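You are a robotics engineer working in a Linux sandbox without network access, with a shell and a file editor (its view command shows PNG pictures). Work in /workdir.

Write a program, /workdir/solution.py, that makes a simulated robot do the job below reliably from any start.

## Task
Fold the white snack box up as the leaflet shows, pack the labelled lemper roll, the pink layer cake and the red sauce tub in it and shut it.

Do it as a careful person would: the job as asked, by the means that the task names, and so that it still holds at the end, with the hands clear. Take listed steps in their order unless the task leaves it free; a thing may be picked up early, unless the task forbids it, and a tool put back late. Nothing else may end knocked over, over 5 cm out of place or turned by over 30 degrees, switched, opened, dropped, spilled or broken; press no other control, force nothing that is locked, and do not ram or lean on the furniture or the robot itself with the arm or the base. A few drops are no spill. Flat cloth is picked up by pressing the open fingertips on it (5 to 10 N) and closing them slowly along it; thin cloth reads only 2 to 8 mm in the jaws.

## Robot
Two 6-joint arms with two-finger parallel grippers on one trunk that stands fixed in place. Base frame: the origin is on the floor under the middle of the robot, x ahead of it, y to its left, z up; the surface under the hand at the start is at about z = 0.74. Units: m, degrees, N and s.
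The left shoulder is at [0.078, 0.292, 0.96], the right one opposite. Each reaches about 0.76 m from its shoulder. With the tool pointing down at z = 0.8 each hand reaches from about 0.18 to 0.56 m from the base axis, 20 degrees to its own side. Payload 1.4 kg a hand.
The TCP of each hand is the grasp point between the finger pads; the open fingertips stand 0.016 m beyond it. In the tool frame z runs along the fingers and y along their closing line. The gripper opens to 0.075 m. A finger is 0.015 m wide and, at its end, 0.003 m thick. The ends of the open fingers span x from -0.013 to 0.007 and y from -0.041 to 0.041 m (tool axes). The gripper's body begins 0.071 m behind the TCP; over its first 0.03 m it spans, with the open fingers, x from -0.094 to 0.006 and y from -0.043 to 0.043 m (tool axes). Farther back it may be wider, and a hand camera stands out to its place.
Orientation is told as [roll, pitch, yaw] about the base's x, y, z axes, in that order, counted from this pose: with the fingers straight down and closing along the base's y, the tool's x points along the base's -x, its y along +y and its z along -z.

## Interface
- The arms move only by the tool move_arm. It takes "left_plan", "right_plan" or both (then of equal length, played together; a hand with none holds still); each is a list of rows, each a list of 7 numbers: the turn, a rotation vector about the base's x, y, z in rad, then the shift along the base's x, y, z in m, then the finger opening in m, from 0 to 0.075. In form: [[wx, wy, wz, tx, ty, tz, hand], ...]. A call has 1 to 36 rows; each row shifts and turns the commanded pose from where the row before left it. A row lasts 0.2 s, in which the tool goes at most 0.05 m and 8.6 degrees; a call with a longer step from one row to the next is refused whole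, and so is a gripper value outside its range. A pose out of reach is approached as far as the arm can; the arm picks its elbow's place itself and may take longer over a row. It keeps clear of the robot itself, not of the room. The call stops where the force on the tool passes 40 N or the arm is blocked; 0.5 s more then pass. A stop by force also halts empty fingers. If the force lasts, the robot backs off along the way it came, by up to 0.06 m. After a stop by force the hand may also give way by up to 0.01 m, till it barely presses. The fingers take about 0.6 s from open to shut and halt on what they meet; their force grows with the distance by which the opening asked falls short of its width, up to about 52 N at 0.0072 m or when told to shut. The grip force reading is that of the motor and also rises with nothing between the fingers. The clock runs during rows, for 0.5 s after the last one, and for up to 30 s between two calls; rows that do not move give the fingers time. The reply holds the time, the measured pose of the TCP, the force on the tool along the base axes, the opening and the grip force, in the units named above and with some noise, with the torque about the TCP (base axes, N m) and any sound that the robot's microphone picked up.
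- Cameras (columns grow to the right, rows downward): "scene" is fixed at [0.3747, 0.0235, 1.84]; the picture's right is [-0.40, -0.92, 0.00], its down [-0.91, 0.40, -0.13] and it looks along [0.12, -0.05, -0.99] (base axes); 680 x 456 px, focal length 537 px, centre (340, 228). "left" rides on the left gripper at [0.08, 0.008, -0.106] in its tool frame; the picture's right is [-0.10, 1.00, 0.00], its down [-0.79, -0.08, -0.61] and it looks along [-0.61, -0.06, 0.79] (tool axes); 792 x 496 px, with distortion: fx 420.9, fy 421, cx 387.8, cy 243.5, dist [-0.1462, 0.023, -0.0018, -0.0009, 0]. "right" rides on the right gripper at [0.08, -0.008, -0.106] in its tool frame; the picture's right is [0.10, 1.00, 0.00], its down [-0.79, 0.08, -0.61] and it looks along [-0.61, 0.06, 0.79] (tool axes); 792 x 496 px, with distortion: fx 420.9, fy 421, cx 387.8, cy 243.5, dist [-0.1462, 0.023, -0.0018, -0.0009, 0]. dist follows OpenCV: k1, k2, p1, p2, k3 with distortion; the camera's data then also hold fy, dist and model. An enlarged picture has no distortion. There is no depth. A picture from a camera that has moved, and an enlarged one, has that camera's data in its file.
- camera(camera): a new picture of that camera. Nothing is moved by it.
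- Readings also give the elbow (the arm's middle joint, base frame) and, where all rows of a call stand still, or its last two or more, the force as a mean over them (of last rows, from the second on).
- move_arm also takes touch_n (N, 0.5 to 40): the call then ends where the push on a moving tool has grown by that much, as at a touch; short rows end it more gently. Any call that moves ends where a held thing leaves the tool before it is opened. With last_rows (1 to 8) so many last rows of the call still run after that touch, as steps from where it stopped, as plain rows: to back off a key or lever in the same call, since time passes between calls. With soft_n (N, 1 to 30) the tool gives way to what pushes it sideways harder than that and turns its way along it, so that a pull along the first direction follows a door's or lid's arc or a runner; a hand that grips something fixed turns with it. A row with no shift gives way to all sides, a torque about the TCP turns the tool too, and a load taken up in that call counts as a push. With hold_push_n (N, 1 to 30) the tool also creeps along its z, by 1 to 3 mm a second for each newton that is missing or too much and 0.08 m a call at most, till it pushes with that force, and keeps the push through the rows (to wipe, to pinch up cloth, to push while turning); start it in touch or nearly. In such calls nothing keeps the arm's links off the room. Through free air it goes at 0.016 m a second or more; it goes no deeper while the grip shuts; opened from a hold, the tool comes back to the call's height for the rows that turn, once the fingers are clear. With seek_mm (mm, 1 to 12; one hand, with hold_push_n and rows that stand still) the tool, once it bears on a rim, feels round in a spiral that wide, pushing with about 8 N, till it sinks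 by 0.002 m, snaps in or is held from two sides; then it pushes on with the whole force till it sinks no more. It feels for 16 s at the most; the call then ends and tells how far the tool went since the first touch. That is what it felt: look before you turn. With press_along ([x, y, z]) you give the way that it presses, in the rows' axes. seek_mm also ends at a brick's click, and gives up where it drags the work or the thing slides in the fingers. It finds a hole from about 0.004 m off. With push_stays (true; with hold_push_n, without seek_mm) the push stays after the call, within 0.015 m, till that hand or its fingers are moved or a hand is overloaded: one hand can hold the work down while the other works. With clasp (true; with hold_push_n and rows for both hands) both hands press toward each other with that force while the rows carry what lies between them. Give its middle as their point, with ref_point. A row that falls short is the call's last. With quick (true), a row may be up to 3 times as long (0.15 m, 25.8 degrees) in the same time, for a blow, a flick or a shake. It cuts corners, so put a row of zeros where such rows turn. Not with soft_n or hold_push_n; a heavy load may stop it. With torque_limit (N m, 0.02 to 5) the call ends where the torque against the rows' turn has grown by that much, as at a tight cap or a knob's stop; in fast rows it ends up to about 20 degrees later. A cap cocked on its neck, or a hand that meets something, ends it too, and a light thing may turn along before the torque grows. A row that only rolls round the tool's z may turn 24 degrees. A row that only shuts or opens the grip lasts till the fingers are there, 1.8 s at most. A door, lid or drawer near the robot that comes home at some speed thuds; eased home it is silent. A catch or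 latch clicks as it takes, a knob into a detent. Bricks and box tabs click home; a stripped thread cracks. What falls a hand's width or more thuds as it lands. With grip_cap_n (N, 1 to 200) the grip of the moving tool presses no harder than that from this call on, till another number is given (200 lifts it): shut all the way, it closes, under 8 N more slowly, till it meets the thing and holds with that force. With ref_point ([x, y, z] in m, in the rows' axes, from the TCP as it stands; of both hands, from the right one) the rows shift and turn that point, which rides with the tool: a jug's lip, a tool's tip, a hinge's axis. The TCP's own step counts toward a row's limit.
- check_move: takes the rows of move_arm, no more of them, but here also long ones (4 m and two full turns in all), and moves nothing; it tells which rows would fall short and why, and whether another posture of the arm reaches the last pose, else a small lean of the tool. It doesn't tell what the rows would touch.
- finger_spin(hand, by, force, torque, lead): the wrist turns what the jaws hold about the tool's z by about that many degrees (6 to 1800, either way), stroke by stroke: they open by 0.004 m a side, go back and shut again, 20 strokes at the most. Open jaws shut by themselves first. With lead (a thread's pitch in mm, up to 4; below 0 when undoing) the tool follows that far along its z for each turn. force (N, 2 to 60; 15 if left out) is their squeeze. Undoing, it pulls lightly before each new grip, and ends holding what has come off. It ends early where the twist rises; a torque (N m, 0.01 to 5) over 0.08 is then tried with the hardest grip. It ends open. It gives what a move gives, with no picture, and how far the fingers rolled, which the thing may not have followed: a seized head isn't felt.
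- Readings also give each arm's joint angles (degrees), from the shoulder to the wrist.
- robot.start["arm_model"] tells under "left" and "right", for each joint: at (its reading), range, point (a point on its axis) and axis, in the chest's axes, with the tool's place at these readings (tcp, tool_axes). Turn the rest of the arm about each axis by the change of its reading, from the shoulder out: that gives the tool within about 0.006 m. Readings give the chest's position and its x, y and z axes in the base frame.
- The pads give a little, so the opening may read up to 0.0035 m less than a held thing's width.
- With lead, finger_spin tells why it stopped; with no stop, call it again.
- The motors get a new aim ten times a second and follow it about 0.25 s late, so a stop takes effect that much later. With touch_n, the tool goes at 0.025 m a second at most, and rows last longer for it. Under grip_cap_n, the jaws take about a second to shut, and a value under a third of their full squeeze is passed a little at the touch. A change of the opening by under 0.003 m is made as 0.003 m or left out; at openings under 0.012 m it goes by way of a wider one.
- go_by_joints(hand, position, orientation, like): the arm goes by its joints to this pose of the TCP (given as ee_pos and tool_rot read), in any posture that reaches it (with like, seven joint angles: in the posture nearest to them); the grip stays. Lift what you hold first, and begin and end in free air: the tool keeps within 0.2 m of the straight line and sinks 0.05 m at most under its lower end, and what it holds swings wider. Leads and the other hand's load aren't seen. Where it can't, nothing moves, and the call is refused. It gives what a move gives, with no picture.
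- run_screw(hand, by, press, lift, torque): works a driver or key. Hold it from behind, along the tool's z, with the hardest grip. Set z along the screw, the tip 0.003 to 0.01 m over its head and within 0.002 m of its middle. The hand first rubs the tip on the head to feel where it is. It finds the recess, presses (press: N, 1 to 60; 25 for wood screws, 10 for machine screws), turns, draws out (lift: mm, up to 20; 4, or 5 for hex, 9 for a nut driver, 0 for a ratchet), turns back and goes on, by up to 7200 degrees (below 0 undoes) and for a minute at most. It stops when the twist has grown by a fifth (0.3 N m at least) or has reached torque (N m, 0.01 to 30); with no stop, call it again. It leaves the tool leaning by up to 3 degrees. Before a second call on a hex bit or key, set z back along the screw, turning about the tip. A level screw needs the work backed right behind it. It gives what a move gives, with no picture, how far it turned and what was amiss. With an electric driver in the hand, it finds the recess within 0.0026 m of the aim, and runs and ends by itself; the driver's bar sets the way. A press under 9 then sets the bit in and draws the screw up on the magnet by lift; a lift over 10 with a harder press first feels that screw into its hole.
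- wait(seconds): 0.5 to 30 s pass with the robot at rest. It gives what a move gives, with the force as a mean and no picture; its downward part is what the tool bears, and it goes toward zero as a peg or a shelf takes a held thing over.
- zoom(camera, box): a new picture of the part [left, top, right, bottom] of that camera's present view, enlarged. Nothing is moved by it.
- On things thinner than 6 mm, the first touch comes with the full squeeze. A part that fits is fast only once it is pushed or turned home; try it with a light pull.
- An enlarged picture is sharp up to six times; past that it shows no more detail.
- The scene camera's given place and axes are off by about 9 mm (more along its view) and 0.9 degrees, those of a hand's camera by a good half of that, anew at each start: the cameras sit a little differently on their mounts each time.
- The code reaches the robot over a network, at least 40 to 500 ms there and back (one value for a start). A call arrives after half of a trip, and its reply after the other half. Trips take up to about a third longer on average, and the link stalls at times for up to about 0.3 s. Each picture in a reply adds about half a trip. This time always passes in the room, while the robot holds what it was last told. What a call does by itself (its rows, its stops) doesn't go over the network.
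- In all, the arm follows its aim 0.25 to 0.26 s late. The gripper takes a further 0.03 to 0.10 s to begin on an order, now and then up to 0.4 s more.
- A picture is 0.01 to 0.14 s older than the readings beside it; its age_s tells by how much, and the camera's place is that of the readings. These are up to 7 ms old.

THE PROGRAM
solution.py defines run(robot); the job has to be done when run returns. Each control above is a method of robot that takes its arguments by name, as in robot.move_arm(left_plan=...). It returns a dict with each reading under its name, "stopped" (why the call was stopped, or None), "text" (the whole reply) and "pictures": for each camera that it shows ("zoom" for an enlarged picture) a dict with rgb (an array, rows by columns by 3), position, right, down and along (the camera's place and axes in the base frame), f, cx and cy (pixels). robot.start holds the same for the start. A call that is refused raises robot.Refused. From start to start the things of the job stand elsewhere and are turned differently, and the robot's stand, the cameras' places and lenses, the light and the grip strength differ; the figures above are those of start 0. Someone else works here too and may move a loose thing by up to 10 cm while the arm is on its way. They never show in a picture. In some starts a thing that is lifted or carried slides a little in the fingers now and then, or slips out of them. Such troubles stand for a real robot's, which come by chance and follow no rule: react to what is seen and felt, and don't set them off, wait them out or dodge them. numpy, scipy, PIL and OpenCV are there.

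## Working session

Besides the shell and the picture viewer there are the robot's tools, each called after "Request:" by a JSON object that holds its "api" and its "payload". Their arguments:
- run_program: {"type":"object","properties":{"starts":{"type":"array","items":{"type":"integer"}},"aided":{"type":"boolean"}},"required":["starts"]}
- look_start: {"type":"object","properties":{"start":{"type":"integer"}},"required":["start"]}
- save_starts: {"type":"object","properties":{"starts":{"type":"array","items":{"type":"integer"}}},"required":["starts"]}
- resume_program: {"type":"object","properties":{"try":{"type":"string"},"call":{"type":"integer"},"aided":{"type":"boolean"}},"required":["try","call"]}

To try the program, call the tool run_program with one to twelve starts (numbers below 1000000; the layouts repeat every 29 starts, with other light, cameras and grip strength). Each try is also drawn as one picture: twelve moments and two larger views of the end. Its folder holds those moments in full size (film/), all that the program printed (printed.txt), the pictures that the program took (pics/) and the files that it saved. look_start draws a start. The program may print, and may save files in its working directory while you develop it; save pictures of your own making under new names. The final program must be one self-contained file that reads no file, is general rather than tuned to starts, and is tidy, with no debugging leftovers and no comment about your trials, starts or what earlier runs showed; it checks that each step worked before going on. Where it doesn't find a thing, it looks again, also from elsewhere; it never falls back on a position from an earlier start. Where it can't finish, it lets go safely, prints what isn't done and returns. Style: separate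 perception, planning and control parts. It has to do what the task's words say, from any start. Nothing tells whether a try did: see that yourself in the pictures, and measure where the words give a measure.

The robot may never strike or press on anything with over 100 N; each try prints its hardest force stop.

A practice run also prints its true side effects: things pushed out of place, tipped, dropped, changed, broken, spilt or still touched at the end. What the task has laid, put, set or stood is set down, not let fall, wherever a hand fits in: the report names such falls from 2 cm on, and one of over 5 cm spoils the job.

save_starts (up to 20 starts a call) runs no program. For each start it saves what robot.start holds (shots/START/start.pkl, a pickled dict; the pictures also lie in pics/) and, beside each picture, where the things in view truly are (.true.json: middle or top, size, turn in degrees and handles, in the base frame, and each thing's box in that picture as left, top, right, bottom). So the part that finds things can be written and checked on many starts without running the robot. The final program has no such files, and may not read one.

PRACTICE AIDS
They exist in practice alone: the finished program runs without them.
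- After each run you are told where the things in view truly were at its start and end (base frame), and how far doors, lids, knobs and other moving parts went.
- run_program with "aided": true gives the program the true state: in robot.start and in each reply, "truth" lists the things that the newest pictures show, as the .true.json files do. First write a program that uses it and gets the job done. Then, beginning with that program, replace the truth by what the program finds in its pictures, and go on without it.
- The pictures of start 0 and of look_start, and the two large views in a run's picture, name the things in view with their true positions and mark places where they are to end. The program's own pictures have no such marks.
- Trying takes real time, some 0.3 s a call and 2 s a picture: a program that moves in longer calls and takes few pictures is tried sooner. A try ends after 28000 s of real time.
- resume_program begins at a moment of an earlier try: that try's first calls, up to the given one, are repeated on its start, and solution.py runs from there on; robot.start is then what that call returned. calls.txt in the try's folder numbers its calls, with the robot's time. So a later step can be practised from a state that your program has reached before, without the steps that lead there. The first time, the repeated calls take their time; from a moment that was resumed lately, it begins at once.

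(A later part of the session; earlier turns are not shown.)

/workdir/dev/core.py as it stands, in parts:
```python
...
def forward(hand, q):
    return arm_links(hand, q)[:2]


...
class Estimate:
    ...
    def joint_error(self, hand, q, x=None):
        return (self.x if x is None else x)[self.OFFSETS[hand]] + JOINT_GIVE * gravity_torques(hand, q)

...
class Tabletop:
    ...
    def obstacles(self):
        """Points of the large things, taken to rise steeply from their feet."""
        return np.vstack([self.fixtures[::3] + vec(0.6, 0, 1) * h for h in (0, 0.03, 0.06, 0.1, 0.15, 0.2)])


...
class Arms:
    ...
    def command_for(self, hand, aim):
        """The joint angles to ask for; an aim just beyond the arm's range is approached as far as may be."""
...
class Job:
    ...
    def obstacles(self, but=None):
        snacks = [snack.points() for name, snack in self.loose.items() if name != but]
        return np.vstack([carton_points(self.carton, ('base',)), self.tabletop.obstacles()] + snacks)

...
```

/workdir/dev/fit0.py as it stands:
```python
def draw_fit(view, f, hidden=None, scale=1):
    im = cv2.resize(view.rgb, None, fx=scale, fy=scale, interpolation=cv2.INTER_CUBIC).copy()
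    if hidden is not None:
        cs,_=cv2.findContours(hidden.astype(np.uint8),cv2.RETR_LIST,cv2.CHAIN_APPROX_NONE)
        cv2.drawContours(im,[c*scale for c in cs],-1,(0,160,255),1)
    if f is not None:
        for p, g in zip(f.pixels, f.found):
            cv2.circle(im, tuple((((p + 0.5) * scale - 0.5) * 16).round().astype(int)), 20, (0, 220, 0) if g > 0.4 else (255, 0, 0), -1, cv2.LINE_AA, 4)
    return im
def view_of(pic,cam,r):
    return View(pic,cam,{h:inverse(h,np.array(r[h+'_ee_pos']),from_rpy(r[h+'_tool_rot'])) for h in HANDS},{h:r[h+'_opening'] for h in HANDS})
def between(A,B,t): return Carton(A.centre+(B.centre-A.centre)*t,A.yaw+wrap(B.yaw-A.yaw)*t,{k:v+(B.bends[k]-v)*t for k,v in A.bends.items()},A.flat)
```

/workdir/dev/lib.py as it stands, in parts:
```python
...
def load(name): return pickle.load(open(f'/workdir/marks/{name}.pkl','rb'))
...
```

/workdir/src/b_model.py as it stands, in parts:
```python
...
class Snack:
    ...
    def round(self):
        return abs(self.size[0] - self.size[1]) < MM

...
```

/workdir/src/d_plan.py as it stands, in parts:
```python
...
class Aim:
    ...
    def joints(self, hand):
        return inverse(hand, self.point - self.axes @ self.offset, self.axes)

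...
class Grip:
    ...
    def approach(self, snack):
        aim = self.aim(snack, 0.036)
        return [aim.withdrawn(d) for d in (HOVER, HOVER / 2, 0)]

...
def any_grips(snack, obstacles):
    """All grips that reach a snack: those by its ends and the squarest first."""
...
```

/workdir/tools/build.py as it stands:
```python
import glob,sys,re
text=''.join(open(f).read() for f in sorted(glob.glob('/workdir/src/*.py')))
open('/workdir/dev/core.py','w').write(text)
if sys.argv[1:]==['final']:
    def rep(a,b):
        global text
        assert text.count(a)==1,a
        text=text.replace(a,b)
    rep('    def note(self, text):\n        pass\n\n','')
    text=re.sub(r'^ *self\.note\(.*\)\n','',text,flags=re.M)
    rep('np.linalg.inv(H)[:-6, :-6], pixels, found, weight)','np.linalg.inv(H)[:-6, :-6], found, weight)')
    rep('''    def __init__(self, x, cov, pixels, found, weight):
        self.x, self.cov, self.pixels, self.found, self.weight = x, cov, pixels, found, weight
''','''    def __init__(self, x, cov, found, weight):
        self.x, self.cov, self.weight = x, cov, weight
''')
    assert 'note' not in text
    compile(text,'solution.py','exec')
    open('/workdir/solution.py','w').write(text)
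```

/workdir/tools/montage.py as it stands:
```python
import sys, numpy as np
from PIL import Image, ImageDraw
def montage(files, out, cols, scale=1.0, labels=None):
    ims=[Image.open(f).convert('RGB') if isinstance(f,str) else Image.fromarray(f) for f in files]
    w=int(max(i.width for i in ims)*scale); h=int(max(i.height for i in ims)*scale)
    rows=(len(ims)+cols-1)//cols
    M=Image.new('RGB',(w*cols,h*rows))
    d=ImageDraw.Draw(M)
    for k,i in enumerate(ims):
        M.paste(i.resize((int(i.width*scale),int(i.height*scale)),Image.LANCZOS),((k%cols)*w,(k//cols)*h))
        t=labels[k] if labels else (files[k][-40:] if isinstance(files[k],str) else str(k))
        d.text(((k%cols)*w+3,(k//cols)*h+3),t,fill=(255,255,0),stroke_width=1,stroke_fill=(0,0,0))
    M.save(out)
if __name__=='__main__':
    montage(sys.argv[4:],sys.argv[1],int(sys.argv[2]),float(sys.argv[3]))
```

```bash
cd /workdir; sed -n 305,400p src/g_job.py; python3 tools/brief.py 142 | head -150 | cut -c1-200
```

```text
    def way_into_box(self, name):
        """The plan for packing a snack. Where there is none, the snack or the box is first put where there is."""
        for remedy in ('snack', 'box', 'snack', None):
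            snack = self.loose[name]
            plan = plan_packing(snack, self.carton, self.obstacles(but=name), self.misses(snack))
            if plan:
                return plan
            if remedy == 'snack':
                self.move_aside(snack, np.vstack([carton_points(self.carton) + y * Y for y in (-0.04, 0, 0.04)]))
            elif remedy == 'box':
                self.fetch_box()
        raise Setback('there is no way to get the %s into the box' % name)

    def pack(self, name):
        for crease in LID_CREASES:
            self.estimate.expect_bend(crease, 0, 0.5)
        self.estimate.expect_bend('back', 89, 1)
        self.look_at_box()
        if not self.carton.near(WORK_PLACE, 0.03, 9):
            self.fetch_box()
        if not self.lies_in_box(name):
            self.move(*self.way_into_box(name), halts=(3, 4), check=self.confirm_box)
            self.retire(*HANDS)
            self.look_at_box()
            if not self.lies_in_box(name):
                raise Setback('the %s is not in the box' % name)
        del self.loose[name]

    # Bringing the blank to the bench

    def bring_blank(self):
        for _ in range(8):
            self.find_box()
            self.note('blank')
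            carton, goal = self.carton, self.bench.flat
            if carton.near(goal, 0.014, 4):
                return
            way = plan_slide_way(carton, carton.towards(goal, 1 / FOLLOWS), self.tabletop)
            strokes = plan_slide(way, self.tabletop)
            if strokes is None:
                way = plan_slide_way(carton, Carton(way[-1].centre, carton.yaw), self.tabletop)
                strokes = plan_drag(way, self.tabletop)
            for hand, aims in strokes.items():
                self.travel(hand, aims[0].withdrawn(0.03))
            self.confirm_box()
            self.arms.follow({hand: [aims[0].relaxed()] + aims for hand, aims in strokes.items()}, pace=0.015)
            self.note('slid')
            self.let_up(*strokes)
            end = carton.towards(way[max(map(len, strokes.values())) - 1], FOLLOWS)
            self.estimate.expect_place(end.centre, end.yaw, 0.02, 6)
        raise Setback('the blank does not follow the fingers')

    def lay_out(self):
        """Leaves the flat blank at its place on the bench, with room round it."""
        self.make_room()
        if not self.carton.near(self.bench.flat, 0.014, 4):
            self.bring_blank()
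            self.make_room()
        self.calibrate(5)
        self.look_at_box()

    # Folding

    def tip_base(self, hand, hold):
        """With the back wall held flat, the base is raised and let down again; gives the tilt that it keeps."""
        side, arms = self.bench.side, self.arms
        push = self.carton.axes[:, 1]
        self.estimate.flat = 'back'
        for squeeze in (9.5, 10.5, 11.5, 11.5):
            self.travel(hand, plan_raising(self.carton, side, squeeze)[0].relaxed().shifted(0.02 * Z - 0.007 * push))
            self.estimate.doubt_place(0.003, 1)
            self.eyes.refine(self.eyes.view(hand))
            aims, down = plan_raising(self.carton, side, squeeze), -2.4 * Z * (self.carton.bends['back'] < 2)
            to_edge = [aims[0].shifted(-0.006 * push).but(force=down), aims[0].but(force=5 * push + down)]
            arms.follow({hand: to_edge}, pace=0.007)
            self.note('edge')
            arms.follow({hand: aims, OTHER[hand]: plan_counter(hold, aims)})
            arms.wait(2)
            self.note('raised')
            off = [aims[-1].relaxed(), aims[-1].relaxed().shifted(-0.09 * push)]
            arms.follow({hand: off, OTHER[hand]: [hold]}, pace=0.02)
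            facing_edge = front_grip(self.carton.bent({'back': 22}), side, -92, 0.05, 23).withdrawn(0.06)
            arms.follow({hand: [facing_edge]}, pace=0.03)
            tilt = self.eyes.measure_bend(self.eyes.view(hand), 'back', 0, 45)
            self.note('tilt %s' % tilt)
            if tilt is not None and tilt > 18.5:
                return tilt
        self.estimate.flat = 'base'
        raise Setback('the base did not come up')

    def overfold_back_wall(self, hand):
        """The hand on the front wall slides the blank aside and folds the base over; the other one gives it a start."""
        bench, arms, holder = self.bench, self.arms, OTHER[hand]
        aside, hold = bench.tipped.bent({'back': 50}), lid_hold(bench)
        arms.follow({hand: plan_leading(bench.side, self.carton, aside, 3, 0)}, pace=0.02)
===== 142_start294
1  #60 trouble open [30.7, 75.0]
1  !! check_grip:2227 < move:2260 < move_aside:2289 < park:2282
1  #63 setback: the layer cake is not in the fingers box d(1,-10,1) |
9    NOTE 245 stopped in row 1 (left hand): the force on the tool passed its limit at 40 N (the readings are from after the stop); the commanded pose is now the measured one
17 END ok | front=89.3 back=91.1? lid=91.0? flap=88.6? fe+=89.5 be+=89.5? o+=89.6 r+=88.4 i+=90.9 w+=91.5 fe-=89.5 be-=89.6 o-=89.6 r-=87.6 i-=91.7 w-=90.9
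===== 142_start300
17 END ok | front=89.2 back=91.1? lid=91.0? flap=88.6? fe+=89.5 be+=89.6? o+=89.6 r+=86.6 i+=92.8 w+=92.5 fe-=89.5 be-=89.6 o-=89.6 r-=90.3 i-=89.1 w-=91.5
===== 142_start301
17 END ok | front=89.2 back=91.2? lid=91.0? flap=88.6? fe+=89.5 be+=89.5? o+=89.6 r+=88.4 i+=91.0 w+=91.5 fe-=89.5 be-=89.6 o-=89.6 r-=87.7 i-=91.7 w-=90.0
===== 142_start305
17 END ok | front=89.2 back=91.1? lid=91.1? flap=88.6 fe+=89.5? be+=89.6? o+=89.6 r+=87.9 i+=91.5 w+=91.1 fe-=89.5 be-=89.6 o-=89.6 r-=87.8 i-=91.6 w-=90.6
===== 142_start307
1  !! pick:2208 < move:2255 < move_aside:2289 < park:2282
1  #51 setback: the layer cake is not where it was box d(-8,1,-1) |
11 #265 trouble open [55.4, 75.1]
11 !! check_grip:2227 < move:2260 < pack:2324 < <lambda>:2747
11 #268 setback: the lemper roll is not in the fingers l(-167,-25,112)F(-0,-2,3)o55 box d(7,5,-1) |
17 END ok | front=89.2 back=91.1? lid=91.1? flap=88.5? fe+=89.5 be+=89.6? o+=89.6 r+=87.5 i+=91.8 w+=91.3 fe-=89.5 be-=89.6 o-=89.6 r-=86.6 i-=92.8 w-=90.2
===== 142_start308
17 END ok | front=89.2 back=91.2? lid=91.0? flap=88.6? fe+=89.5 be+=89.5? o+=89.6 r+=88.8 i+=90.6 w+=92.3 fe-=89.5 be-=89.6 o-=89.6 r-=87.8 i-=91.6 w-=91.9
===== 142_start310
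9    NOTE 225 stopped in row 1 (left hand): the force on the tool passed its limit at 40 N (the readings are from after the stop); the commanded pose is now the measured one
12 #272 trouble open [53.5, 74.9]
12 !! play:1834 < follow:1801 < carry:2232 < move:2259 < pack:2324 < <lambda>:2747
12 #275 setback: stopped in row 8 (left hand): the held thing left the tool; the commanded pose is now the measured one l(-243,-59,65)F(0,-0,-0)o54 box d(1,2,-1) |
17 END ok | front=89.2 back=91.2? lid=91.0? flap=88.6? fe+=89.5 be+=89.5? o+=89.6 r+=88.2 i+=91.2 w+=90.0 fe-=89.5 be-=89.6 o-=89.6 r-=88.0 i-=91.3 w-=90.2
===== 142_start314
1  !! check_grip:2227 < pick:2214 < move:2255 < move_aside:2289 < park:2282
1  #63 setback: the layer cake is not in the fingers r(101,-224,190)F(-0,0,0)o75 box d(-12,7,2) |
1  #81 trouble open [74.6, 30.2]
1  !! check_grip:2227 < move:2260 < move_aside:2289 < park:2282
1  #84 setback: the layer cake is not in the fingers r(184,-119,47)F(1,-0,-1)o30 box d(-12,7,2) |
8    NOTE 268 stopped in row 1 (left hand): the force on the tool passed its limit at 40 N (the readings are from after the stop); the commanded pose is now the measured one
17 END ok | front=89.2 back=91.1? lid=91.1? flap=88.5 fe+=89.5? be+=89.5? o+=89.6 r+=87.3 i+=92.0 w+=90.8 fe-=89.5 be-=89.6 o-=89.6 r-=88.6 i-=90.8 w-=91.0
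===== 142_start316
1  !! pick:2208 < move:2255 < move_aside:2289 < park:2282
1  #51 setback: the layer cake is not where it was box d(1,6,-1) |
17 END ok | front=89.2 back=91.2? lid=91.0? flap=88.6? fe+=89.5 be+=89.5? o+=89.6 r+=87.3 i+=92.0 w+=89.2 fe-=89.5 be-=89.6 o-=89.6 r-=87.4 i-=91.9 w-=90.8
===== 142_start322
1  !! pick:2208 < move:2255 < move_aside:2289 < park:2282
1  #27 setback: the lemper roll is not where it was box d(-10,11,2) |
1  #65 trouble open [74.8, 30.5]
1  !! check_grip:2227 < move:2260 < move_aside:2289 < park:2282
1  #68 setback: the layer cake is not in the fingers r(231,203,47)F(-0,0,-0)o30 box d(-9,11,2) |
1  #88 trouble open [74.8, 28.3]
1  !! check_grip:2227 < move:2260 < move_aside:2289 < park:2282
1  #91 setback: the layer cake is not in the fingers r(240,201,48)F(-0,0,-0)o28 box d(-9,11,2) |
1  #109 trouble open [74.8, 28.3]
1  !! check_grip:2227 < move:2260 < move_aside:2289 < park:2282
1  #112 setback: the layer cake is not in the fingers r(241,200,48)F(-0,0,-0)o28 box d(-9,11,2) |
1  #132 trouble open [74.8, 30.8]
1  !! check_grip:2227 < move:2260 < move_aside:2289 < park:2282
1  #135 setback: the layer cake is not in the fingers r(240,200,47)F(0,-0,0)o31 box d(-9,11,2) |
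8    NOTE 311 stopped in row 1 (right hand): the force on the tool passed its limit at 40 N (the readings are from after the stop); the commanded pose is now the measured one
17 END ok | front=89.2 back=91.2? lid=91.1? flap=88.6 fe+=89.5? be+=89.5? o+=89.6 r+=88.2 i+=91.2 w+=91.9 fe-=89.5 be-=89.6 o-=89.6 r-=89.5 i-=89.9 w-=91.7
===== 142_start323
1  #56 trouble open [30.7, 75.0]
1  !! check_grip:2227 < move:2260 < move_aside:2289 < park:2282
1  #59 setback: the layer cake is not in the fingers box d(1,-9,1) |
1  #75 trouble open [30.4, 75.0]
1  !! check_grip:2227 < move:2260 < move_aside:2289 < park:2282
1  #78 setback: the layer cake is not in the fingers box d(1,-9,1) |
9    NOTE 282 stopped in row 1 (left hand): the force on the tool passed its limit at 40 N (the readings are from after the stop); the commanded pose is now the measured one
12 #343 trouble open [59.4, 75.0]
12 !! play:1834 < follow:1801 < carry:2232 < move:2259 < pack:2324 < <lambda>:2747
12 #346 setback: stopped in row 11 (left hand): the held thing left the tool; the commanded pose is now the measured one l(-200,-34,66)F(-0,0,0)o53 r(145,-108,210)F(0,0,0)o75 box d(-11,-7,1) |
17 END ok | front=89.2 back=91.2? lid=91.0? flap=88.6? fe+=89.5 be+=89.5? o+=89.6 r+=88.2 i+=91.2 w+=92.4 fe-=89.5 be-=89.6 o-=89.6 r-=86.9 i-=92.4 w-=91.5
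===== 142_start343
1  #61 trouble open [55.9, 74.9]
1  !! check_grip:2227 < move:2260 < move_aside:2289 < park:2282
1  #64 setback: the layer cake is not in the fingers r(98,-228,188)F(-0,0,2)o75 box d(-13,4,1) |
1  #81 trouble open [54.0, 74.9]
1  !! check_grip:2227 < move:2260 < move_aside:2289 < park:2282
1  #84 setback: the layer cake is not in the fingers r(98,-227,188)F(-0,0,1)o75 box d(-13,4,1) |
1  #103 trouble open [74.9, 31.2]
1  !! check_grip:2227 < move:2260 < move_aside:2289 < park:2282
1  #106 setback: the layer cake is not in the fingers r(217,-131,48)F(-0,-0,-0)o31 box d(-13,4,1) |
1  #123 trouble open [54.0, 74.9]
1  !! check_grip:2227 < move:2260 < move_aside:2289 < park:2282
1  #126 setback: the layer cake is not in the fingers r(98,-224,190)F(0,-0,0)o75 box d(-13,4,1) |
1  #143 trouble open [55.9, 74.9]
1  !! check_grip:2227 < move:2260 < move_aside:2289 < park:2282 < persist:2029 < make_room:2297 < lay_out:2357
1  #146 setback: the layer cake is not in the fingers r(98,-225,190)F(0,-0,0)o75 box d(-13,4,1) |
1  #191 trouble open [54.0, 74.9]
1  !! check_grip:2227 < move:2260 < move_aside:2289 < park:2282
1  #194 setback: the layer cake is not in the fingers r(98,-226,190)F(-0,-0,0)o75 box d(-13,4,1) |
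1  #212 trouble open [74.9, 31.2]
1  !! check_grip:2227 < move:2260 < move_aside:2289 < park:2282
1  #215 setback: the layer cake is not in the fingers r(176,-104,49)F(2,0,-2)o31 box d(-13,4,1) |
1  #233 trouble open [74.9, 30.8]
1  !! check_grip:2227 < move:2260 < move_aside:2289 < park:2282
1  #236 setback: the layer cake is not in the fingers r(175,-103,46)F(1,-0,-1)o31 box d(-13,4,1) |
1  #253 trouble open [54.3, 74.9]
1  !! check_grip:2227 < move:2260 < move_aside:2289 < park:2282
1  #256 setback: the layer cake is not in the fingers r(100,-226,189)F(-0,0,1)o75 box d(-13,4,1) |
1  #273 trouble open [54.0, 74.9]
1  !! check_grip:2227 < move:2260 < move_aside:2289 < park:2282 < persist:2029 < make_room:2297 < lay_out:2357
1  #276 setback: the layer cake is not in the fingers r(99,-227,189)F(-0,0,1)o75 box d(-13,4,1) |
1  #322 trouble open [54.0, 74.9]
1  !! check_grip:2227 < move:2260 < move_aside:2289 < park:2282
1  #325 setback: the layer cake is not in the fingers r(98,-227,189)F(-0,0,0)o75 box d(-13,4,1) |
1  #342 trouble open [54.0, 74.9]
1  !! check_grip:2227 < move:2260 < move_aside:2289 < park:2282
1  #345 setback: the layer cake is not in the fingers r(98,-227,189)F(-0,0,1)o75 box d(-13,4,1) |
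1  #362 trouble open [55.9, 74.9]
1  !! check_grip:2227 < move:2260 < move_aside:2289 < park:2282
1  #365 setback: the layer cake is not in the fingers r(98,-227,189)F(-0,0,1)o75 box d(-13,4,1) |
1  #382 trouble open [55.9, 74.9]
1  !! check_grip:2227 < move:2260 < move_aside:2289 < park:2282
1  #385 setback: the layer cake is not in the fingers r(98,-227,189)F(-0,0,1)o75 box d(-13,4,1) |
1  #402 trouble open [55.9, 74.9]
1  !! check_grip:2227 < move:2260 < move_aside:2289 < park:2282 < persist:2029 < make_room:2297 < lay_out:2357
1  #405 setback: the layer cake is not in the fingers r(98,-227,189)F(-0,0,1)o75 box d(-13,4,1) |
1  #429 trouble open [54.0, 74.9]
1  !! check_grip:2227 < move:2260 < move_aside:2289 < park:2282
1  #432 setback: the layer cake is not in the fingers r(98,-227,189)F(-0,0,1)o75 box d(-13,4,1) |
1    NOTE 443 stopped in row 1 (left hand): the arm was blocked; the commanded pose is now the measured one
1  !! play:1834 < follow:1801 < settle:1868 < pick:2211 < move:2255 < move_aside:2289 < park:2282
1  #443 setback: stopped in row 1 (left hand): the arm was blocked; the commanded pose is now the measured one r(98,-227,189)F(0,0,0)o75 box d(-13,4,1) |
1    NOTE 444 stopped in row 10 (left hand): the arm was blocked; the commanded pose is now the measured one
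1  #462 trouble open [54.0, 74.9]
1  !! check_grip:2227 < move:2260 < move_aside:2289 < park:2282
1  #465 setback: the layer cake is not in the fingers r(98,-227,189)F(-0,0,0)o75 box d(-13,4,1) |
1  #482 trouble open [54.0, 74.9]
1  !! check_grip:2227 < move:2260 < move_aside:2289 < park:2282
1  #485 setback: the layer cake is not in the fingers r(98,-227,189)F(-0,0,-0)o75 box d(-13,4,1) |
1  #502 trouble open [54.0, 74.9]
1  !! check_grip:2227 < move:2260 < move_aside:2289 < park:2282 < persist:2029 < make_room:2297 < lay_out:2357
1  #505 setback: the layer cake is not in the fingers r(98,-227,189)F(-0,0,-0)o75 box d(-13,4,1) |
1  #529 trouble open [54.0, 74.9]
1  !! check_grip:2227 < move:2260 < move_aside:2289 < park:2282
1  #532 setback: the layer cake is not in the fingers r(98,-227,189)F(0,-0,-0)o75 box d(-13,4,1) |
1  #549 trouble open [54.0, 74.9]
1  !! check_grip:2227 < move:2260 < move_aside:2289 < park:2282
1  #552 setback: the layer cake is not in the fingers r(98,-227,189)F(0,0,-0)o75 box d(-13,4,1) |
1  #569 trouble open [54.0, 74.9]
1  !! check_grip:2227 < move:2260 < move_aside:2289 < park:2282
1  #572 setback: the layer cake is not in the fingers r(98,-227,189)F(0,-0,-0)o75 box d(-13,4,1) |
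1  #589 trouble open [54.0, 74.9]
1  !! check_grip:2227 < move:2260 < move_aside:2289 < park:2282
1  #592 setback: the layer cake is not in the fingers r(98,-227,189)F(0,-0,-0)o75 box d(-13,4,1) |
1  #609 trouble open [54.3, 74.9]
1  !! check_grip:2227 < move:2260 < move_aside:2289 < park:2282 < persist:2029 < make_room:2297 < lay_out:2357 Setback('the layer cake is not in the fingers')
1  END FAILED in 1 lay the blank out at call 612: Setback('the layer cake is not in the fingers') |
```

```bash
cd /workdir; grep -n "" runs/142_start343/log.txt | sed -n 1,80p | cut -c1-330; ls runs/142_start343 | head -30
```

```text
1:== 0 find the box and the snacks
2:[1s 0.83 w187][2s 0.84 w421][3l 0.86 w319][4l 0.81 w238][5l 0.86 w197][6r 0.86 w365][7r 0.81 w297][8r 0.86 w255]#22 snacks [0.72, 0.82, 0.81] roll at [509 155] err(10,-18,1) z0 tilt0 cake at [685  34] err(5,-20,-1) z0 tilt0  tub at [ 491 -540] err(-8,-14,0) z0 tilt0 open [74.9, 74.9]
3:MARK 0 call 22 t=28
4:side -1
5:== 1 lay the blank out
6:[9s 0.83 w187][10s 0.84 w421]#25 snacks [0.76] roll at [509 155] err(9,-17,0) z0 tilt0 open [74.9, 74.9]
7:#27 seen 0.72 open [74.9, 74.9]
8:#29 seen 0.70 roll at [509 155] err(7,-17,0) z0 tilt0 open [74.9, 74.9]
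9:  NOTE 32 stopped in row 9 (left hand): the held thing left the tool; the commanded pose is now the measured one
10:#33 gripped roll at [509 156] err(6,-18,-1) z0 tilt0 open [54.7, 74.9]
11:#34 has force 2.3 share 0.36 open [54.7, 74.9]
12:#36 has force 1.3 share 0.40 roll at [558 352] err(-43,-214,-5) z13 tilt0 open [54.7, 74.9]
13:#38 set down roll at [558 352] err(-43,-214,-5) z0 tilt0 open [54.7, 74.9]
14:#46 snacks [0.64] roll at [558 352] err(-2,-14,-10) z0 tilt0 open [74.9, 74.9]
15:[11s 0.83 w187][12s 0.85 w421]#49 snacks [0.87] cake at [685  34] err(6,-20,-1) z0 tilt0 open [74.9, 74.9]
16:#51 seen 0.71 open [74.9, 74.9]
17:#53 seen 0.62 cake at [685  34] err(-1,-22,-2) z0 tilt0 open [74.9, 74.9]
18:#56 gripped cake at [687  35] err(1,-23,1) z0 tilt0 open [52.8, 74.9]
19:#57 has force 0.0 share 0.32 open [52.8, 74.9]
20:#60 has force 0.0 share 0.00 open [55.9, 74.9]
21:#61 trouble open [55.9, 74.9]
22:#63 has force 0.0 share 0.00 open [55.9, 74.9]
23:!! check_grip:2227 < move:2260 < move_aside:2289 < park:2282
24:#64 setback: the layer cake is not in the fingers r(98,-228,188)F(-0,0,2)o75 box d(-13,4,1) | 
25:Trying again: the layer cake is not in the fingers.
26:[13s 0.83 w187][14s 0.84 w421]#69 snacks [0.86] cake at [687  35] err(5,-21,-2) z0 tilt0 open [74.9, 74.9]
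27:#71 seen 0.72 open [74.9, 74.9]
28:#73 seen 0.66 cake at [687  35] err(4,-24,-2) z0 tilt0 open [74.9, 74.9]
29:#76 gripped cake at [687  35] err(3,-24,-3) z0 tilt0 open [54.0, 74.9]
30:#77 has force 0.1 share 0.32 open [54.0, 74.9]
31:#80 has force 0.2 share 0.00 open [54.0, 74.9]
32:#81 trouble open [54.0, 74.9]
33:#83 has force 0.0 share 0.00 open [54.0, 74.9]
34:!! check_grip:2227 < move:2260 < move_aside:2289 < park:2282
35:#84 setback: the layer cake is not in the fingers r(98,-227,188)F(-0,0,1)o75 box d(-13,4,1) | 
36:Trying again: the layer cake is not in the fingers.
37:[15s 0.83 w187][16s 0.84 w421]#89 snacks [0.86] cake at [687  35] err(6,-21,-2) z0 tilt0 open [74.9, 74.9]
38:#92 seen 0.59 open [74.9, 66.1]
39:#94 seen 0.50 cake at [687  35] err(-3,-20,-3) z0 tilt0 open [74.9, 69.2]
40:#97 gripped cake at [689  37] err(-10,-21,-2) z0 tilt0 open [74.9, 33.1]
41:#98 has force 0.1 share 0.24 open [74.9, 33.1]
42:#102 has force 0.1 share 0.00 cake at [690  39] err(-11,-23,-2) z0 tilt0 open [74.9, 31.2]
43:#103 trouble open [74.9, 31.2]
44:#105 has force 0.0 share 0.00 open [74.9, 31.2]
45:!! check_grip:2227 < move:2260 < move_aside:2289 < park:2282
46:#106 setback: the layer cake is not in the fingers r(217,-131,48)F(-0,-0,-0)o31 box d(-13,4,1) | 
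47:Trying again: the layer cake is not in the fingers.
48:[17s 0.83 w187][18s 0.84 w421]#111 snacks [0.86] cake at [690  39] err(4,-21,-2) z0 tilt0 open [74.9, 74.9]
49:#113 seen 0.70 open [74.9, 74.9]
50:#115 seen 0.63 cake at [690  39] err(3,-21,-0) z0 tilt0 open [74.9, 74.9]
51:#118 gripped cake at [690  39] err(4,-23,-3) z0 tilt0 open [54.0, 74.9]
52:#119 has force 0.0 share 0.24 open [54.0, 74.9]
53:#122 has force 0.0 share 0.00 open [54.0, 74.9]
54:#123 trouble open [54.0, 74.9]
55:#125 has force 0.0 share 0.00 open [54.0, 74.9]
56:!! check_grip:2227 < move:2260 < move_aside:2289 < park:2282
57:#126 setback: the layer cake is not in the fingers r(98,-224,190)F(0,-0,0)o75 box d(-13,4,1) | 
58:Trying again: the layer cake is not in the fingers.
59:[19s 0.83 w187][20s 0.84 w421]#131 snacks [0.85] cake at [690  39] err(4,-21,-2) z0 tilt0 open [74.9, 74.9]
60:#133 seen 0.71 open [74.9, 74.9]
61:#135 seen 0.62 cake at [690  39] err(2,-22,-0) z0 tilt0 open [74.9, 74.9]
62:#138 gripped cake at [690  39] err(4,-23,-0) z0 tilt0 open [55.9, 74.9]
63:#139 has force 0.1 share 0.27 open [55.9, 74.9]
64:#142 has force 0.1 share 0.00 open [55.9, 74.9]
65:#143 trouble open [55.9, 74.9]
66:#145 has force 0.0 share 0.00 open [55.9, 74.9]
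67:!! check_grip:2227 < move:2260 < move_aside:2289 < park:2282 < persist:2029 < make_room:2297 < lay_out:2357
68:#146 setback: the layer cake is not in the fingers r(98,-225,190)F(0,-0,0)o75 box d(-13,4,1) | 
69:Trying again: the layer cake is not in the fingers.
70:[21s 0.83 w187][22s 0.84 w421]#155 snacks [0.65] roll at [558 352] err(0,-16,-11) z0 tilt0 open [74.9, 74.9]
71:#157 seen 0.64 open [74.9, 74.9]
72:#159 seen 0.68 roll at [558 352] err(10,-20,-4) z0 tilt0 open [74.9, 74.9]
73:  NOTE 162 stopped in row 10 (left hand): the held thing left the tool; the commanded pose is now the measured one
74:#163 gripped roll at [558 352] err(13,-20,-2) z1 tilt0 open [55.1, 74.9]
75:#164 has force 1.5 share 0.38 open [55.1, 74.9]
76:#166 has force 1.0 share 0.40 roll at [562 353] err(9,-21,-0) z16 tilt1 open [55.1, 74.9]
77:#168 set down roll at [559 353] err(12,-21,-0) z0 tilt0 open [55.1, 74.9]
78:#176 snacks [0.64] roll at [560 353] err(-4,-15,-5) z0 tilt0 open [74.9, 74.9]
79:[23s 0.83 w187][24s 0.84 w421]#179 snacks [0.86] cake at [690  39] err(5,-20,-2) z0 tilt0 open [74.9, 74.9]
80:#181 seen 0.71 open [74.9, 74.9]
0.pkl
calls.txt
film
film.png
fit01.jpg
fit02.jpg
fit03.jpg
fit04.jpg
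fit05.jpg
fit06.jpg
fit07.jpg
fit08.jpg
fit09.jpg
fit10.jpg
fit11.jpg
fit12.jpg
fit13.jpg
fit14.jpg
fit15.jpg
fit16.jpg
fit17.jpg
fit18.jpg
fit19.jpg
fit20.jpg
fit21.jpg
fit22.jpg
fit23.jpg
fit24.jpg
fit25.jpg
fit26.jpg
```

```bash
cd /workdir; sed -n 48,66p runs/142_start343/calls.txt | cut -c1-260; ls runs/142_start343/pics | sed -n 1,80p | tr '\n' ' '; cat dev/R.py; cat /tmp/stub.py
```

```text
48 54.9 s zoom
49 55.1 s zoom
50 59.8 s move_arm
51 59.9 s camera
52 61.3 s move_arm
53 61.4 s camera
54 63.1 s move_arm
55 63.9 s move_arm
56 67.4 s move_arm
57 67.4 s camera
58 67.7 s camera
59 72.9 s move_arm
60 72.9 s camera
61 73.2 s camera
62 75.9 s wait
63 76.0 s camera
64 76.2 s camera
65 79.0 s move_arm
66 81.7 s move_arm
000_left.json 000_left.png 000_right.json 000_right.png 000_scene.json 000_scene.png 002_scene.json 002_scene.png 003_zoom.json 003_zoom.png 007_left.json 007_left.png 009_left.json 009_left.png 012_left.json 012_left.png 017_right.json 017_right.png 019_right.json 019_right.png 022_right.json 022_right.png 024_left.json 024_left.png 025_right.json 025_right.png 026_zoom.json 026_zoom.png 027_scene.json 027_scene.png 028_zoom.json 028_zoom.png 029_zoom.json 029_zoom.png 031_left.json 031_left.png 034_left.json 034_left.png 040_left.json 040_left.png 042_left.json 042_left.png 050_zoom.json 050_zoom.png 051_zoom.json 051_zoom.png 052_zoom.json 052_zoom.png 053_zoom.json 053_zoom.png 054_left.json 054_left.png 055_scene.json 055_scene.png 056_zoom.json 056_zoom.png 057_zoom.json 057_zoom.png 060_left.json 060_left.png 062_left.json 062_left.png 067_left.json 067_left.png 068_left.json 068_left.png 071_left.json 071_left.png 072_left.json 072_left.png 074_left.json 074_left.png 075_left.json 075_left.png 079_scene.json 079_scene.png 080_zoom.json 080_zoom.png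 081_zoom.json 081_zoom.png """step runner with logging for the whole pipeline"""
import pickle,sys,time,os,traceback,contextlib,glob
from H import *
SN={'lemper roll':'labelled lemper roll','layer cake':'pink layer cake','sauce tub':'red sauce tub'}
class Run:
    def __init__(s,robot,mark=None):
        if mark:
            m=pickle.load(open('/workdir/runs/'+mark+'.pkl','rb')); s.spy=Spy(robot,m['n'],m['start'],m['true'],m['box']); s.spy.things=m['things']; s.J=m['J']
            s.J.arms.robot=s.J.eyes.robot=s.spy
        else:
            s.spy=Spy(robot); s.J=Job(s.spy)
        s.A,s.E,s.I=s.J.arms,s.J.estimate,s.J.eyes; s.last=dict(s.spy.true); s.k=0; s.said={}; s.hook()
    def hook(s):
        s.J.note=s.note
        def refine(view,*a,**k):
            f=Eyes.refine(s.I,view,*a,**k); s.k+=1
            g=f or s.E.fit_carton(view,s.E.robot_cover(view),s.E.x,a[0] if a else NEAR_SEARCH)
            print('[%d%s %s%s]'%(s.k,view.camera[0],g and '%.2f w%d'%(g.score,g.weight.sum()),'' if f else ' REJECTED'),end=''); Image.fromarray(draw_fit(view,g,s.E.robot_cover(view))).save('fit%02d.jpg'%s.k); return f
        s.I.refine=refine
    def mark(s,name):
        J=s.J; J.arms.robot=J.eyes.robot=None; del J.note,s.I.refine
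        pickle.dump(dict(n=s.spy.n,start=s.spy.start,true=s.spy.true,box=s.spy.box,things=s.spy.things,J=J),open('%s.pkl'%name,'wb'))
        J.arms.robot=J.eyes.robot=s.spy; s.hook(); print('MARK',name,'call',s.spy.n,'t=%.0f'%getattr(s.spy,'time',0))
    def note(s,text):
        C=s.E.carton()
        if text.startswith('setback'): print('!!',' < '.join('%s:%d'%(x.name,x.lineno) for x in traceback.extract_tb(sys.exc_info()[2])[:0:-1]))
        if text.startswith('measured'):
            k=eval(text[9:text.rindex(' ')]) if '(' in text else text.split()[1]; v=text.split()[-1]; text='measured %s %s true %s'%(tag(k),v[:4],s.spy.angles(k))
        if not text.startswith(('snacks','seen','gripped','set down','trouble','has force')): Lab.note(s,text)
        else:
            print('#%d %s'%(s.spy.n,text),end='')
            for n,k in s.J.loose.items():
                t=s.spy.things.get(SN[n]); key=(tuple(k.foot),t and tuple(t['centre'])); same=s.said.get(n)==key; s.said[n]=key
                if t and not same: print(' %s at %s err(%.0f,%.0f,%.0f) z%.0f tilt%s'%(n[-4:],(np.array(t['centre'][:2])*1e3).round().astype(int),*((k.foot-t['centre'])[:2]*1e3),0 if k.round else wrap(k.yaw-t['yaw'],180),(t['centre'][2]-TABLE-k.size[2]/2)*1e3,t.get('tilt')),end='')
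            print(' open',[round(s.A.opening(h)*1e3,1) for h in HANDS])
        if text=='looked':
            bad=['%s %.0f/%.0f'%(tag(k),C.bends[k],v) for k,v in s.spy.true.items() if abs(C.bends[k]-v)>5 and k in s.spy.seen]
            if bad: print('      est/true',', '.join(bad))
def main(robot,last=99,mark=None):
    """mark='075/13': go on after step 13 of run 075 at this start"""
    with open('log.txt','w',buffering=1) as f, contextlib.redirect_stdout(f):
        R=Run(robot,mark and mark.replace('/','_start%s/'%os.getcwd().split('start')[-1])); first=int(mark.split('/')[1])+1 if mark else 0; res='ok'
        for i,(name,step) in list(enumerate(job_steps(R.J)))[first:last+1]:
            print('==',i,name)
            try: R.J.persist(step); R.mark(i)
            except Exception as e:
                print('!!',' < '.join('%s:%d'%(x.name,x.lineno) for x in traceback.extract_tb(e.__traceback__)[:1:-1]),repr(e)); res='FAILED in %d %s at call %d: %r'%(i,name,R.spy.n,e); R.I.view('scene'); R.note('failed'); break
            if i==0: T=R.J.tabletop; print('side',R.J.bench.side); m=np.dstack([T.bare*90+(T.extent>0)*60,(T.extent>0)*100,T.covered*80]).astype(np.uint8); m[T.cells(T.fixtures)]=255; Image.fromarray(m[::-1,::-1]).save('map.png')
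        R.I.view('scene'); print('END',res,'|',R.spy.angles())
    print(res,'| setbacks',open('log.txt').read().count('setback:'),'|',R.spy.angles(*[k for k in ('lid','flap') if k in R.spy.true]))
import sys,os; sys.path.insert(0,'/workdir/dev')
from R import *
def run(robot): main(robot)
```

```bash
cd /workdir; python3 tools/montage.py view/a.png 2 0.8 runs/142_start343/pics/060_left.png runs/142_start343/pics/062_left.png runs/142_start343/pics/067_left.png runs/142_start343/pics/071_left.png; cat dev/H.py
```

```text
"""harness for experiments on the simulator"""
import pickle,sys,time
from core import *
import core
from PIL import Image
np.set_printoptions(precision=1,suppress=True,linewidth=200)
exec(open('/workdir/dev/fit0.py').read())
SHORT={'front wall':'front','back wall':'back','lid':'lid','tuck flap':'flap'}
for w,s in (('right',1),('left',-1)):
    for a,b in (('front ear',)*2,('back ear',)*2,('outer wall','outer'),('wall top','rim'),('inner wall','inner'),('lid wing','wing')): SHORT[w+' '+a]=(b,s)
def tag(k): return k if isinstance(k,str) else ''.join(w[0] for w in k[0].split())+'+-'[k[1]<0]
class Spy:
    def __init__(s,robot,n=0,start=None,true=None,box=None):
        s.r=robot; s.n=n; s.start=robot.start if start is None else start; s.true=true or {}; s.box=box; s.things={}; s.Refused=robot.Refused; s.log=[]; s.take(robot.start)
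    def take(s,r):
        s.seen=set()
        for t in r.get('truth',()):
            if 'now' in t: s.true[SHORT[t['name'][16:]]]=t['now']; s.seen.add(SHORT[t['name'][16:]])
            elif t['name']=='white snack box': s.box=t
            else: s.things[t['name']]=t
    def __getattr__(s,name):
        def call(**k):
            s.n+=1; r=getattr(s.r,name)(**k); s.take(r)
            if 'left_ee_pos' in r:
                s.time=r['time_s']
                for l in r['text'].split('\n'):
                    if not l.startswith(('left_','right_','chest','time','stops so far','left joints','right joints')): print('  NOTE',s.n,l[:200])
            return r
        return call
    def angles(s,*keys): return ' '.join('%s=%.1f%s'%(tag(k),s.true[k],'' if k in s.seen else '?') for k in (keys or CREASES) if k in s.true and (keys or abs(s.true[k])>0.7))
    def place(s): return 'box %s yaw %s tilt %s'%((np.array(s.box['centre'])*1e3).round().astype(int),s.box['yaw'],s.box['tilt']) if s.box else ''
class Lab:
    def __init__(s,robot,mark=None):
        if mark:
            m=pickle.load(open(f'/workdir/marks/{mark}.pkl','rb')); s.spy=Spy(robot,m['n'],m['start'],m['true'],m['box']); s.E=m['E']; vars(s.E).setdefault('flat','base'); s.extra=m['extra']
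            s.J=Job(s.spy); s.A=s.J.arms; s.I=s.J.eyes; s.J.estimate=s.A.estimate=s.I.estimate=s.E; vars(s.A).update(m['A']); vars(s.J).update(m.get('J',{}))
        else:
            s.spy=Spy(robot); s.J=Job(s.spy); s.E=s.J.estimate; s.A=s.J.arms; s.I=s.J.eyes; s.extra={}
        s.k=0; s.keys=(); s.last={}; s.J.note=s.note
    def mark(s,name):
        pickle.dump(dict(n=s.spy.n,start=s.spy.start,true=s.spy.true,box=s.spy.box,E=s.E,extra=s.extra,J={k:v for k,v in vars(s.J).items() if k not in('robot','estimate','arms','eyes','note')},A={k:v for k,v in vars(s.A).items() if k not in('robot','estimate')}),open(f'/workdir/marks/{name}.pkl','wb')); print('MARK',name,s.spy.n)
    def show(s,text='',*keys,hands=HANDS):
        C=s.E.carton(); out=''
        for h in hands:
            a=s.A.actual(h); out+=' %s %s F%s'%(h[0],C.local(a.point),a.force@C.axes)
        print('#%d %s%s | %s'%(s.spy.n,text,out,s.spy.angles(*keys)))
    def note(s,text):
        ch=[k for k in CREASES if k in s.spy.true and abs(s.spy.true[k]-s.last.get(k,0))>0.6]; s.last.update({k:s.spy.true[k] for k in ch}); C=s.E.carton(); out=''
        for h in HANDS:
            a=s.A.actual(h); p=C.local(a.point)
            if np.abs(p).max()<260: out+=' %s(%d,%d,%d)F(%.0f,%.0f,%.0f)o%.0f'%(h[0],*p.round(),*(a.force@C.axes),s.A.opening(h)*1e3)
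        b=s.spy.box; e='' if not b else ' box d(%.0f,%.0f,%.0f)%s'%(*C.local(np.array(b['centre']))[:2],wrap(b['yaw']-C.yaw),' tilt%d'%b['tilt'] if b['tilt'] else '')
        print('#%d %s%s%s | %s'%(s.spy.n,text,out,e,s.spy.angles(*ch) if ch else ''))
    def cheat(s,spread=0.7):
        for k,v in s.spy.true.items(): s.E.expect_bend(k,v,spread)
    def keep(s,view,fit=None):
        s.k+=1; Image.fromarray(draw_fit(view,fit,s.E.robot_cover(view))).save('fit%02d.png'%s.k)
    def report(s):
        C=s.E.carton(); print('   est',(C.centre[:2]*1e3),round(C.yaw,1),s.spy.place(),'|',' '.join('%s=%.1f'%(tag(k),v) for k,v in C.bends.items() if abs(v)>0.7))
    def expect(s,C):
        s.E.flat=C.flat; s.E.expect_place(C.centre,C.yaw,0.01,2)
        for k,v in C.bends.items(): s.E.expect_bend(k,v,2)
        return C
    def sync(s,C=None):
        """true bends, place by the camera"""
        s.I.view('scene'); s.cheat(); 
        if s.spy.box: s.E.expect_place(np.array(s.spy.box['centre']),s.spy.box['yaw'],0.01,2)
        v=s.I.close_up(carton_points(s.E.carton())); s.cheat(); f=s.I.refine(v,least=0.3); s.keep(v,f); print('   fit',f and round(f.score,2),end=''); s.report(); return s.E.carton()

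def frame(C,head,lean,roll):
    d=lambda a:C.axes@vec(cosd(a),sind(a),0)
    z=pointing(d(head),lean); R=turn(np.cross(-Z,z)/max(np.linalg.norm(np.cross(-Z,z)),1e-9),lean)
    return tool_frame(z,x=R@d(roll))
```

View /workdir/view/a.png

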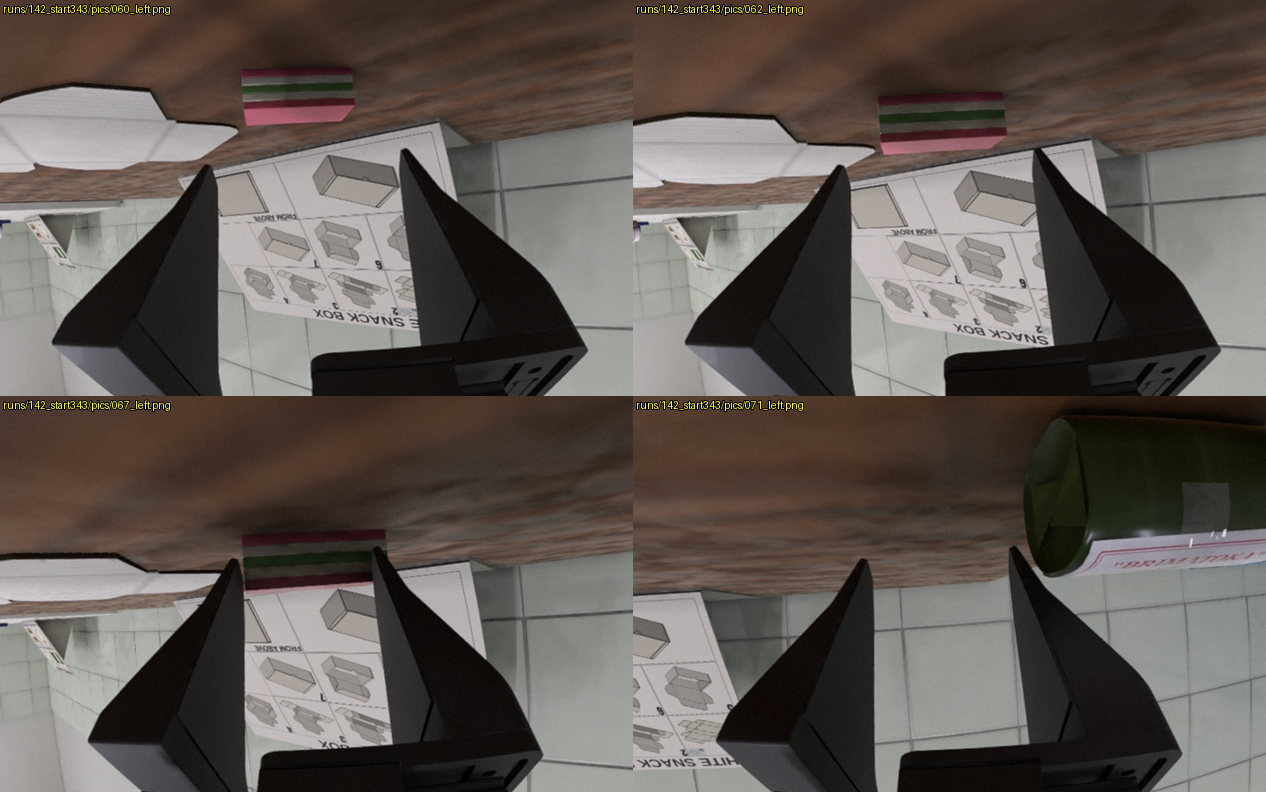

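```bash
cd /workdir; cat runs/142_start343/pics/067_left.json | head -50; cat dev/L.py; cat > /tmp/far.py <<'E'
import sys,pickle,json; sys.path.insert(0,'/workdir/dev')
from H import *
m=pickle.load(open('/workdir/runs/142_start343/0.pkl','rb')); J=m['J']; A=J.arms; E=J.estimate
s=J.loose['layer cake']; print(s.foot*1e3,s.yaw, m['things']['pink layer cake'])
obs=J.obstacles(but='layer cake')
for g in list(islice(any_grips(s,obs),14)):
    a=g.approach(s)[-1]; q=a.joints(g.hand); c=A.command_for(g.hand,a); 
    p,R=forward(g.hand,c+E.joint_error(g.hand,c))
    print(g.hand,g.heading,g.lean,g.tilt,round(g.short*1e3,1),'q',np.degrees(q),'cmd',np.degrees(c),'fall',(p+R@a.offset-a.point)*1e3)
E
python3 /tmp/far.py
```

```text
{"position": [0.5816, 0.1389, 0.7707], "right": [0.6721, 0.7306, 0.1202], "down": [0.0012, -0.1634, 0.9866], "along": [0.7405, -0.6629, -0.1107], "f": 420.9, "cx": 387.8, "cy": 243.5, "fy": 421.0, "dist": [-0.1462, 0.023, -0.0018, -0.0009, 0], "model": "radial", "age_s": 0.024}"""offline: everything in src plus helpers"""
import glob,json,pickle,sys,time,subprocess
from PIL import Image
subprocess.run([sys.executable,'/workdir/tools/build.py'])
from core import *
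exec(open('/workdir/dev/fit0.py').read())
sys.path.insert(0,'/workdir/tools')
from montage import montage
np.set_printoptions(precision=3,suppress=True,linewidth=200)
def load_pic(f):
    p=json.load(open(f.replace('.png','.json'))); p['rgb']=np.array(Image.open(f).convert('RGB')); return p
def sketch(carton,aims,looks=((0,0,-1),(1,0,0),(0,1,0)),centre=None,scale=700,size=(440,400),extra=()):
    """orthographic views; looks are in the carton's frame"""
    ims=[]; c=carton.at(0,0,90) if centre is None else centre
    shapes=[(np.column_stack([PANELS[n].hull,np.full(len(PANELS[n].hull),1.5)])*MM@R.T+t,(235,225,180)) for n,(R,t) in carton.frames().items()]
    for h,a in aims.items():
        if a.joints(h) is not None: shapes+=[(p,(120,160,255) if h=='left' else (255,140,120)) for p in robot_pieces(h,a.joints(h),a.opening)]
    shapes+=[(p,(100,220,100)) for p in extra]
    for d in looks:
        d=carton.axes@unit(d); r=carton.axes[:,0] if abs(d[2])>0.95 else unit(np.cross(d,Z)); dn=np.cross(d,r); im=np.full((size[1],size[0],3),255,np.uint8)
        for pts,col in sorted(shapes,key=lambda s:-(s[0].mean(0)@d)):
            hull=cv2.convexHull((np.column_stack([(pts-c)@r,(pts-c)@dn])*scale+np.array(size)/2).round().astype(np.int32))
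            o=im.copy(); cv2.fillConvexPoly(o,hull,col); im=cv2.addWeighted(o,0.55,im,0.45,0); cv2.polylines(im,[hull],True,(40,40,40),1,cv2.LINE_AA)
        ims.append(im)
    return ims
def pcs(h,a,cmd=False):
    q=a.joints(h)
    if q is None: return None
    if cmd: q=q+a.torques(h,q)*(1/JOINT_STIFFNESS+JOINT_GIVE)
    return robot_pieces(h,q,a.opening)
def cgap(h,a,C,without=(),fingers=True):
    p=pcs(h,a)
    return -99 if p is None else gap(p if fingers else p[2:],carton_points(C,without))*1e3
def tgap(h,a):
    p=pcs(h,a)
    return -99 if p is None else (np.vstack(p[2:])[:,2].min()-TABLE)*1e3
def agap(l,r,cmd=False):
    a,b=pcs('left',l,cmd),pcs('right',r,cmd)
    return -99 if a is None or b is None else gap(a,piece_points(b),0.12)*1e3
def xmin(h,a,cmd=True):
    p=pcs(h,a,cmd)
    if p is None: return -99
    P=np.vstack(p[:-2]); P=P[P[:,2]<1.03]
    return P[:,0].min()*1e3
def frame(C,head,lean,roll):
    """head: lean heading (deg, box frame); roll: heading (box frame) of the tool x axis"""
    d=lambda a:C.axes@vec(cosd(a),sind(a),0)
    z=pointing(d(head),lean); R=turn(np.cross(-Z,z)/max(np.linalg.norm(np.cross(-Z,z)),1e-9),lean)
    return tool_frame(z,x=R@d(roll))
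def search_hold(h,C,pt,force,cartons,others,opening=0.0,leans=(0,12,24,36),without=('base',),top=6,heads=range(0,360,30),rolls=range(0,360,30)):
    P=np.vstack([carton_points(c,without) for c in cartons]); O=np.vstack([piece_points(pcs(OTHER[h],a)) for a in others]) if others else np.zeros((0,3)); out=[]
    for lean in leans:
        for head in (heads if lean else [0]):
            for roll in rolls:
                a=Aim(C.at(*pt),frame(C,head,lean,roll),opening,force=force)
                m=reach_margin(h,[a,a.withdrawn(0.04)])
                if m<4: continue
                p=pcs(h,a); g=gap(p,P)*1e3; o=gap(p,O,0.08)*1e3; t=tgap(h,a); xm=xmin(h,a)
                out.append((min(m/12,g/15,o/50,t/20,(xm-175)/25),head,lean,roll,round(m),round(g),round(o),round(t),round(xm)))
    out.sort(key=lambda r:(-min(r[0],1),r[2],-r[0]))
    for r in out[:top]: print('  score %.2f head %d lean %d roll %d | margin %d card %d arm %d table %d xmin %d'%r)
    return out
def judge(h,steps,hold=None,without=(),text=''):
    R=[(reach_margin(h,[a]),xmin(h,a),tgap(h,a),cgap(h,a,D,without),99 if hold is None else min(agap(*((a,hold) if h=='left' else (hold,a)),c) for c in (0,1))) for D,a in steps]
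    R=np.array(R).round().astype(int); print(text,' '.join('%s %s'%(n,str(R[:,i].tolist()).replace(' ','')) for i,n in enumerate(('reach','xmin','table','card','arm')) if R[:,i].min()<(20,200,20,15,45)[i]))
def margins(h,D,a,hold,without,ahead=None):
    r=reach_margin(h,[a])
    if r<0: return (r,0,0,0,0)
    pts=carton_points(D,without); p=pcs(h,a)
    return (r,min(xmin(h,a),xmin(h,a,False)),tgap(h,a),gap(p,pts,0.03)*1e3,99 if hold is None else gap(pcs(h,a,True),hold,0.06)*1e3)
def optimise(h,make,P,hold,without,want=(20,200,20,18,45),scale=(10,10,10,6,12),smooth=0.004,steps=(12,6,3),free=None):
    """make(i,p)->(D,aim); coordinate descent on the rows of P"""
    P=np.array(P,float); cache={}; hp=None if hold is None else piece_points(pcs(OTHER[h],hold))
    def cost(i,p):
        k=(i,*p)
        if k not in cache:
            D,a=make(i,p); m=np.array(margins(h,D,a,hp,without)); cache[k]=(np.sum((np.maximum(want-m,0)/scale)**2),m)
        return cache[k][0]
    total=lambda P:sum(cost(i,p) for i,p in enumerate(P))+smooth*np.sum(np.diff(P,axis=0)**2)/4
    best=total(P); n=len(P)
    groups=[[i] for i in range(n)]+[list(range(i)) for i in range(2,n+1)]+[list(range(i,n)) for i in range(1,n-1)]
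    for st in steps:
        better=True
        while better:
            better=False
            for g in groups:
                for j in (range(P.shape[1]) if free is None else free):
                    for d in (st,-st):
                        Q=P.copy(); Q[g,j]+=d; c=total(Q)
                        if c<best-1e-3: best,P,better=c,Q,True
    print('cost %.2f'%best)
    for i,p in enumerate(P): print('  ',p.round().astype(int).tolist(),cache[(i,*p)][1].round().astype(int))
    return P
def nearest(h,a,D,without=()):
    p=pcs(h,a); N=['f']*4+['palm','body','stick','cam','motor','wrist','fore','upper']
    r=min((gap([p[i]],carton_points(D,[m for m in NAMES if m!=n]),0.04)*1e3,str(n),N[i]) for n in NAMES if n not in without for i in range(len(p)))
    return '%.0f %s %s'%r
[690.1  13.6 740. ] 131.55 {'name': 'pink layer cake', 'centre': [0.685, 0.034, 0.751], 'size': [0.032, 0.06, 0.022], 'yaw': -47.0, 'tilt': 0, 'foot_top_z': [0.74, 0.762]}
right 165 49 0 15.0 q [26.4 81.9 32.4 16.7 89.9 -0.1] cmd [27.7 80.3 33.8 13.7 88.2  0.2] fall [-0.1 -0.1 -0.1]
right 180 49 0 25.5 q [ 23.1  79.5  37.1  16.   76.2 -12.3] cmd [ 24.4  77.9  38.5  13.   74.4 -12.1] fall [-0.1 -0.  -0.1]
right 165 49 0 25.5 q [26.4 76.5 43.5 11.  89.9 -0.1] cmd [27.7 74.9 45.   8.  88.2  0.2] fall [-0.1 -0.1 -0.1]
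right 150 49 0 25.5 q [ 29.7  79.4  37.2  15.8 103.6  12.2] cmd [ 31.   77.8  38.7  12.9 101.9  12.4] fall [-0.1 -0.1 -0.1]
```

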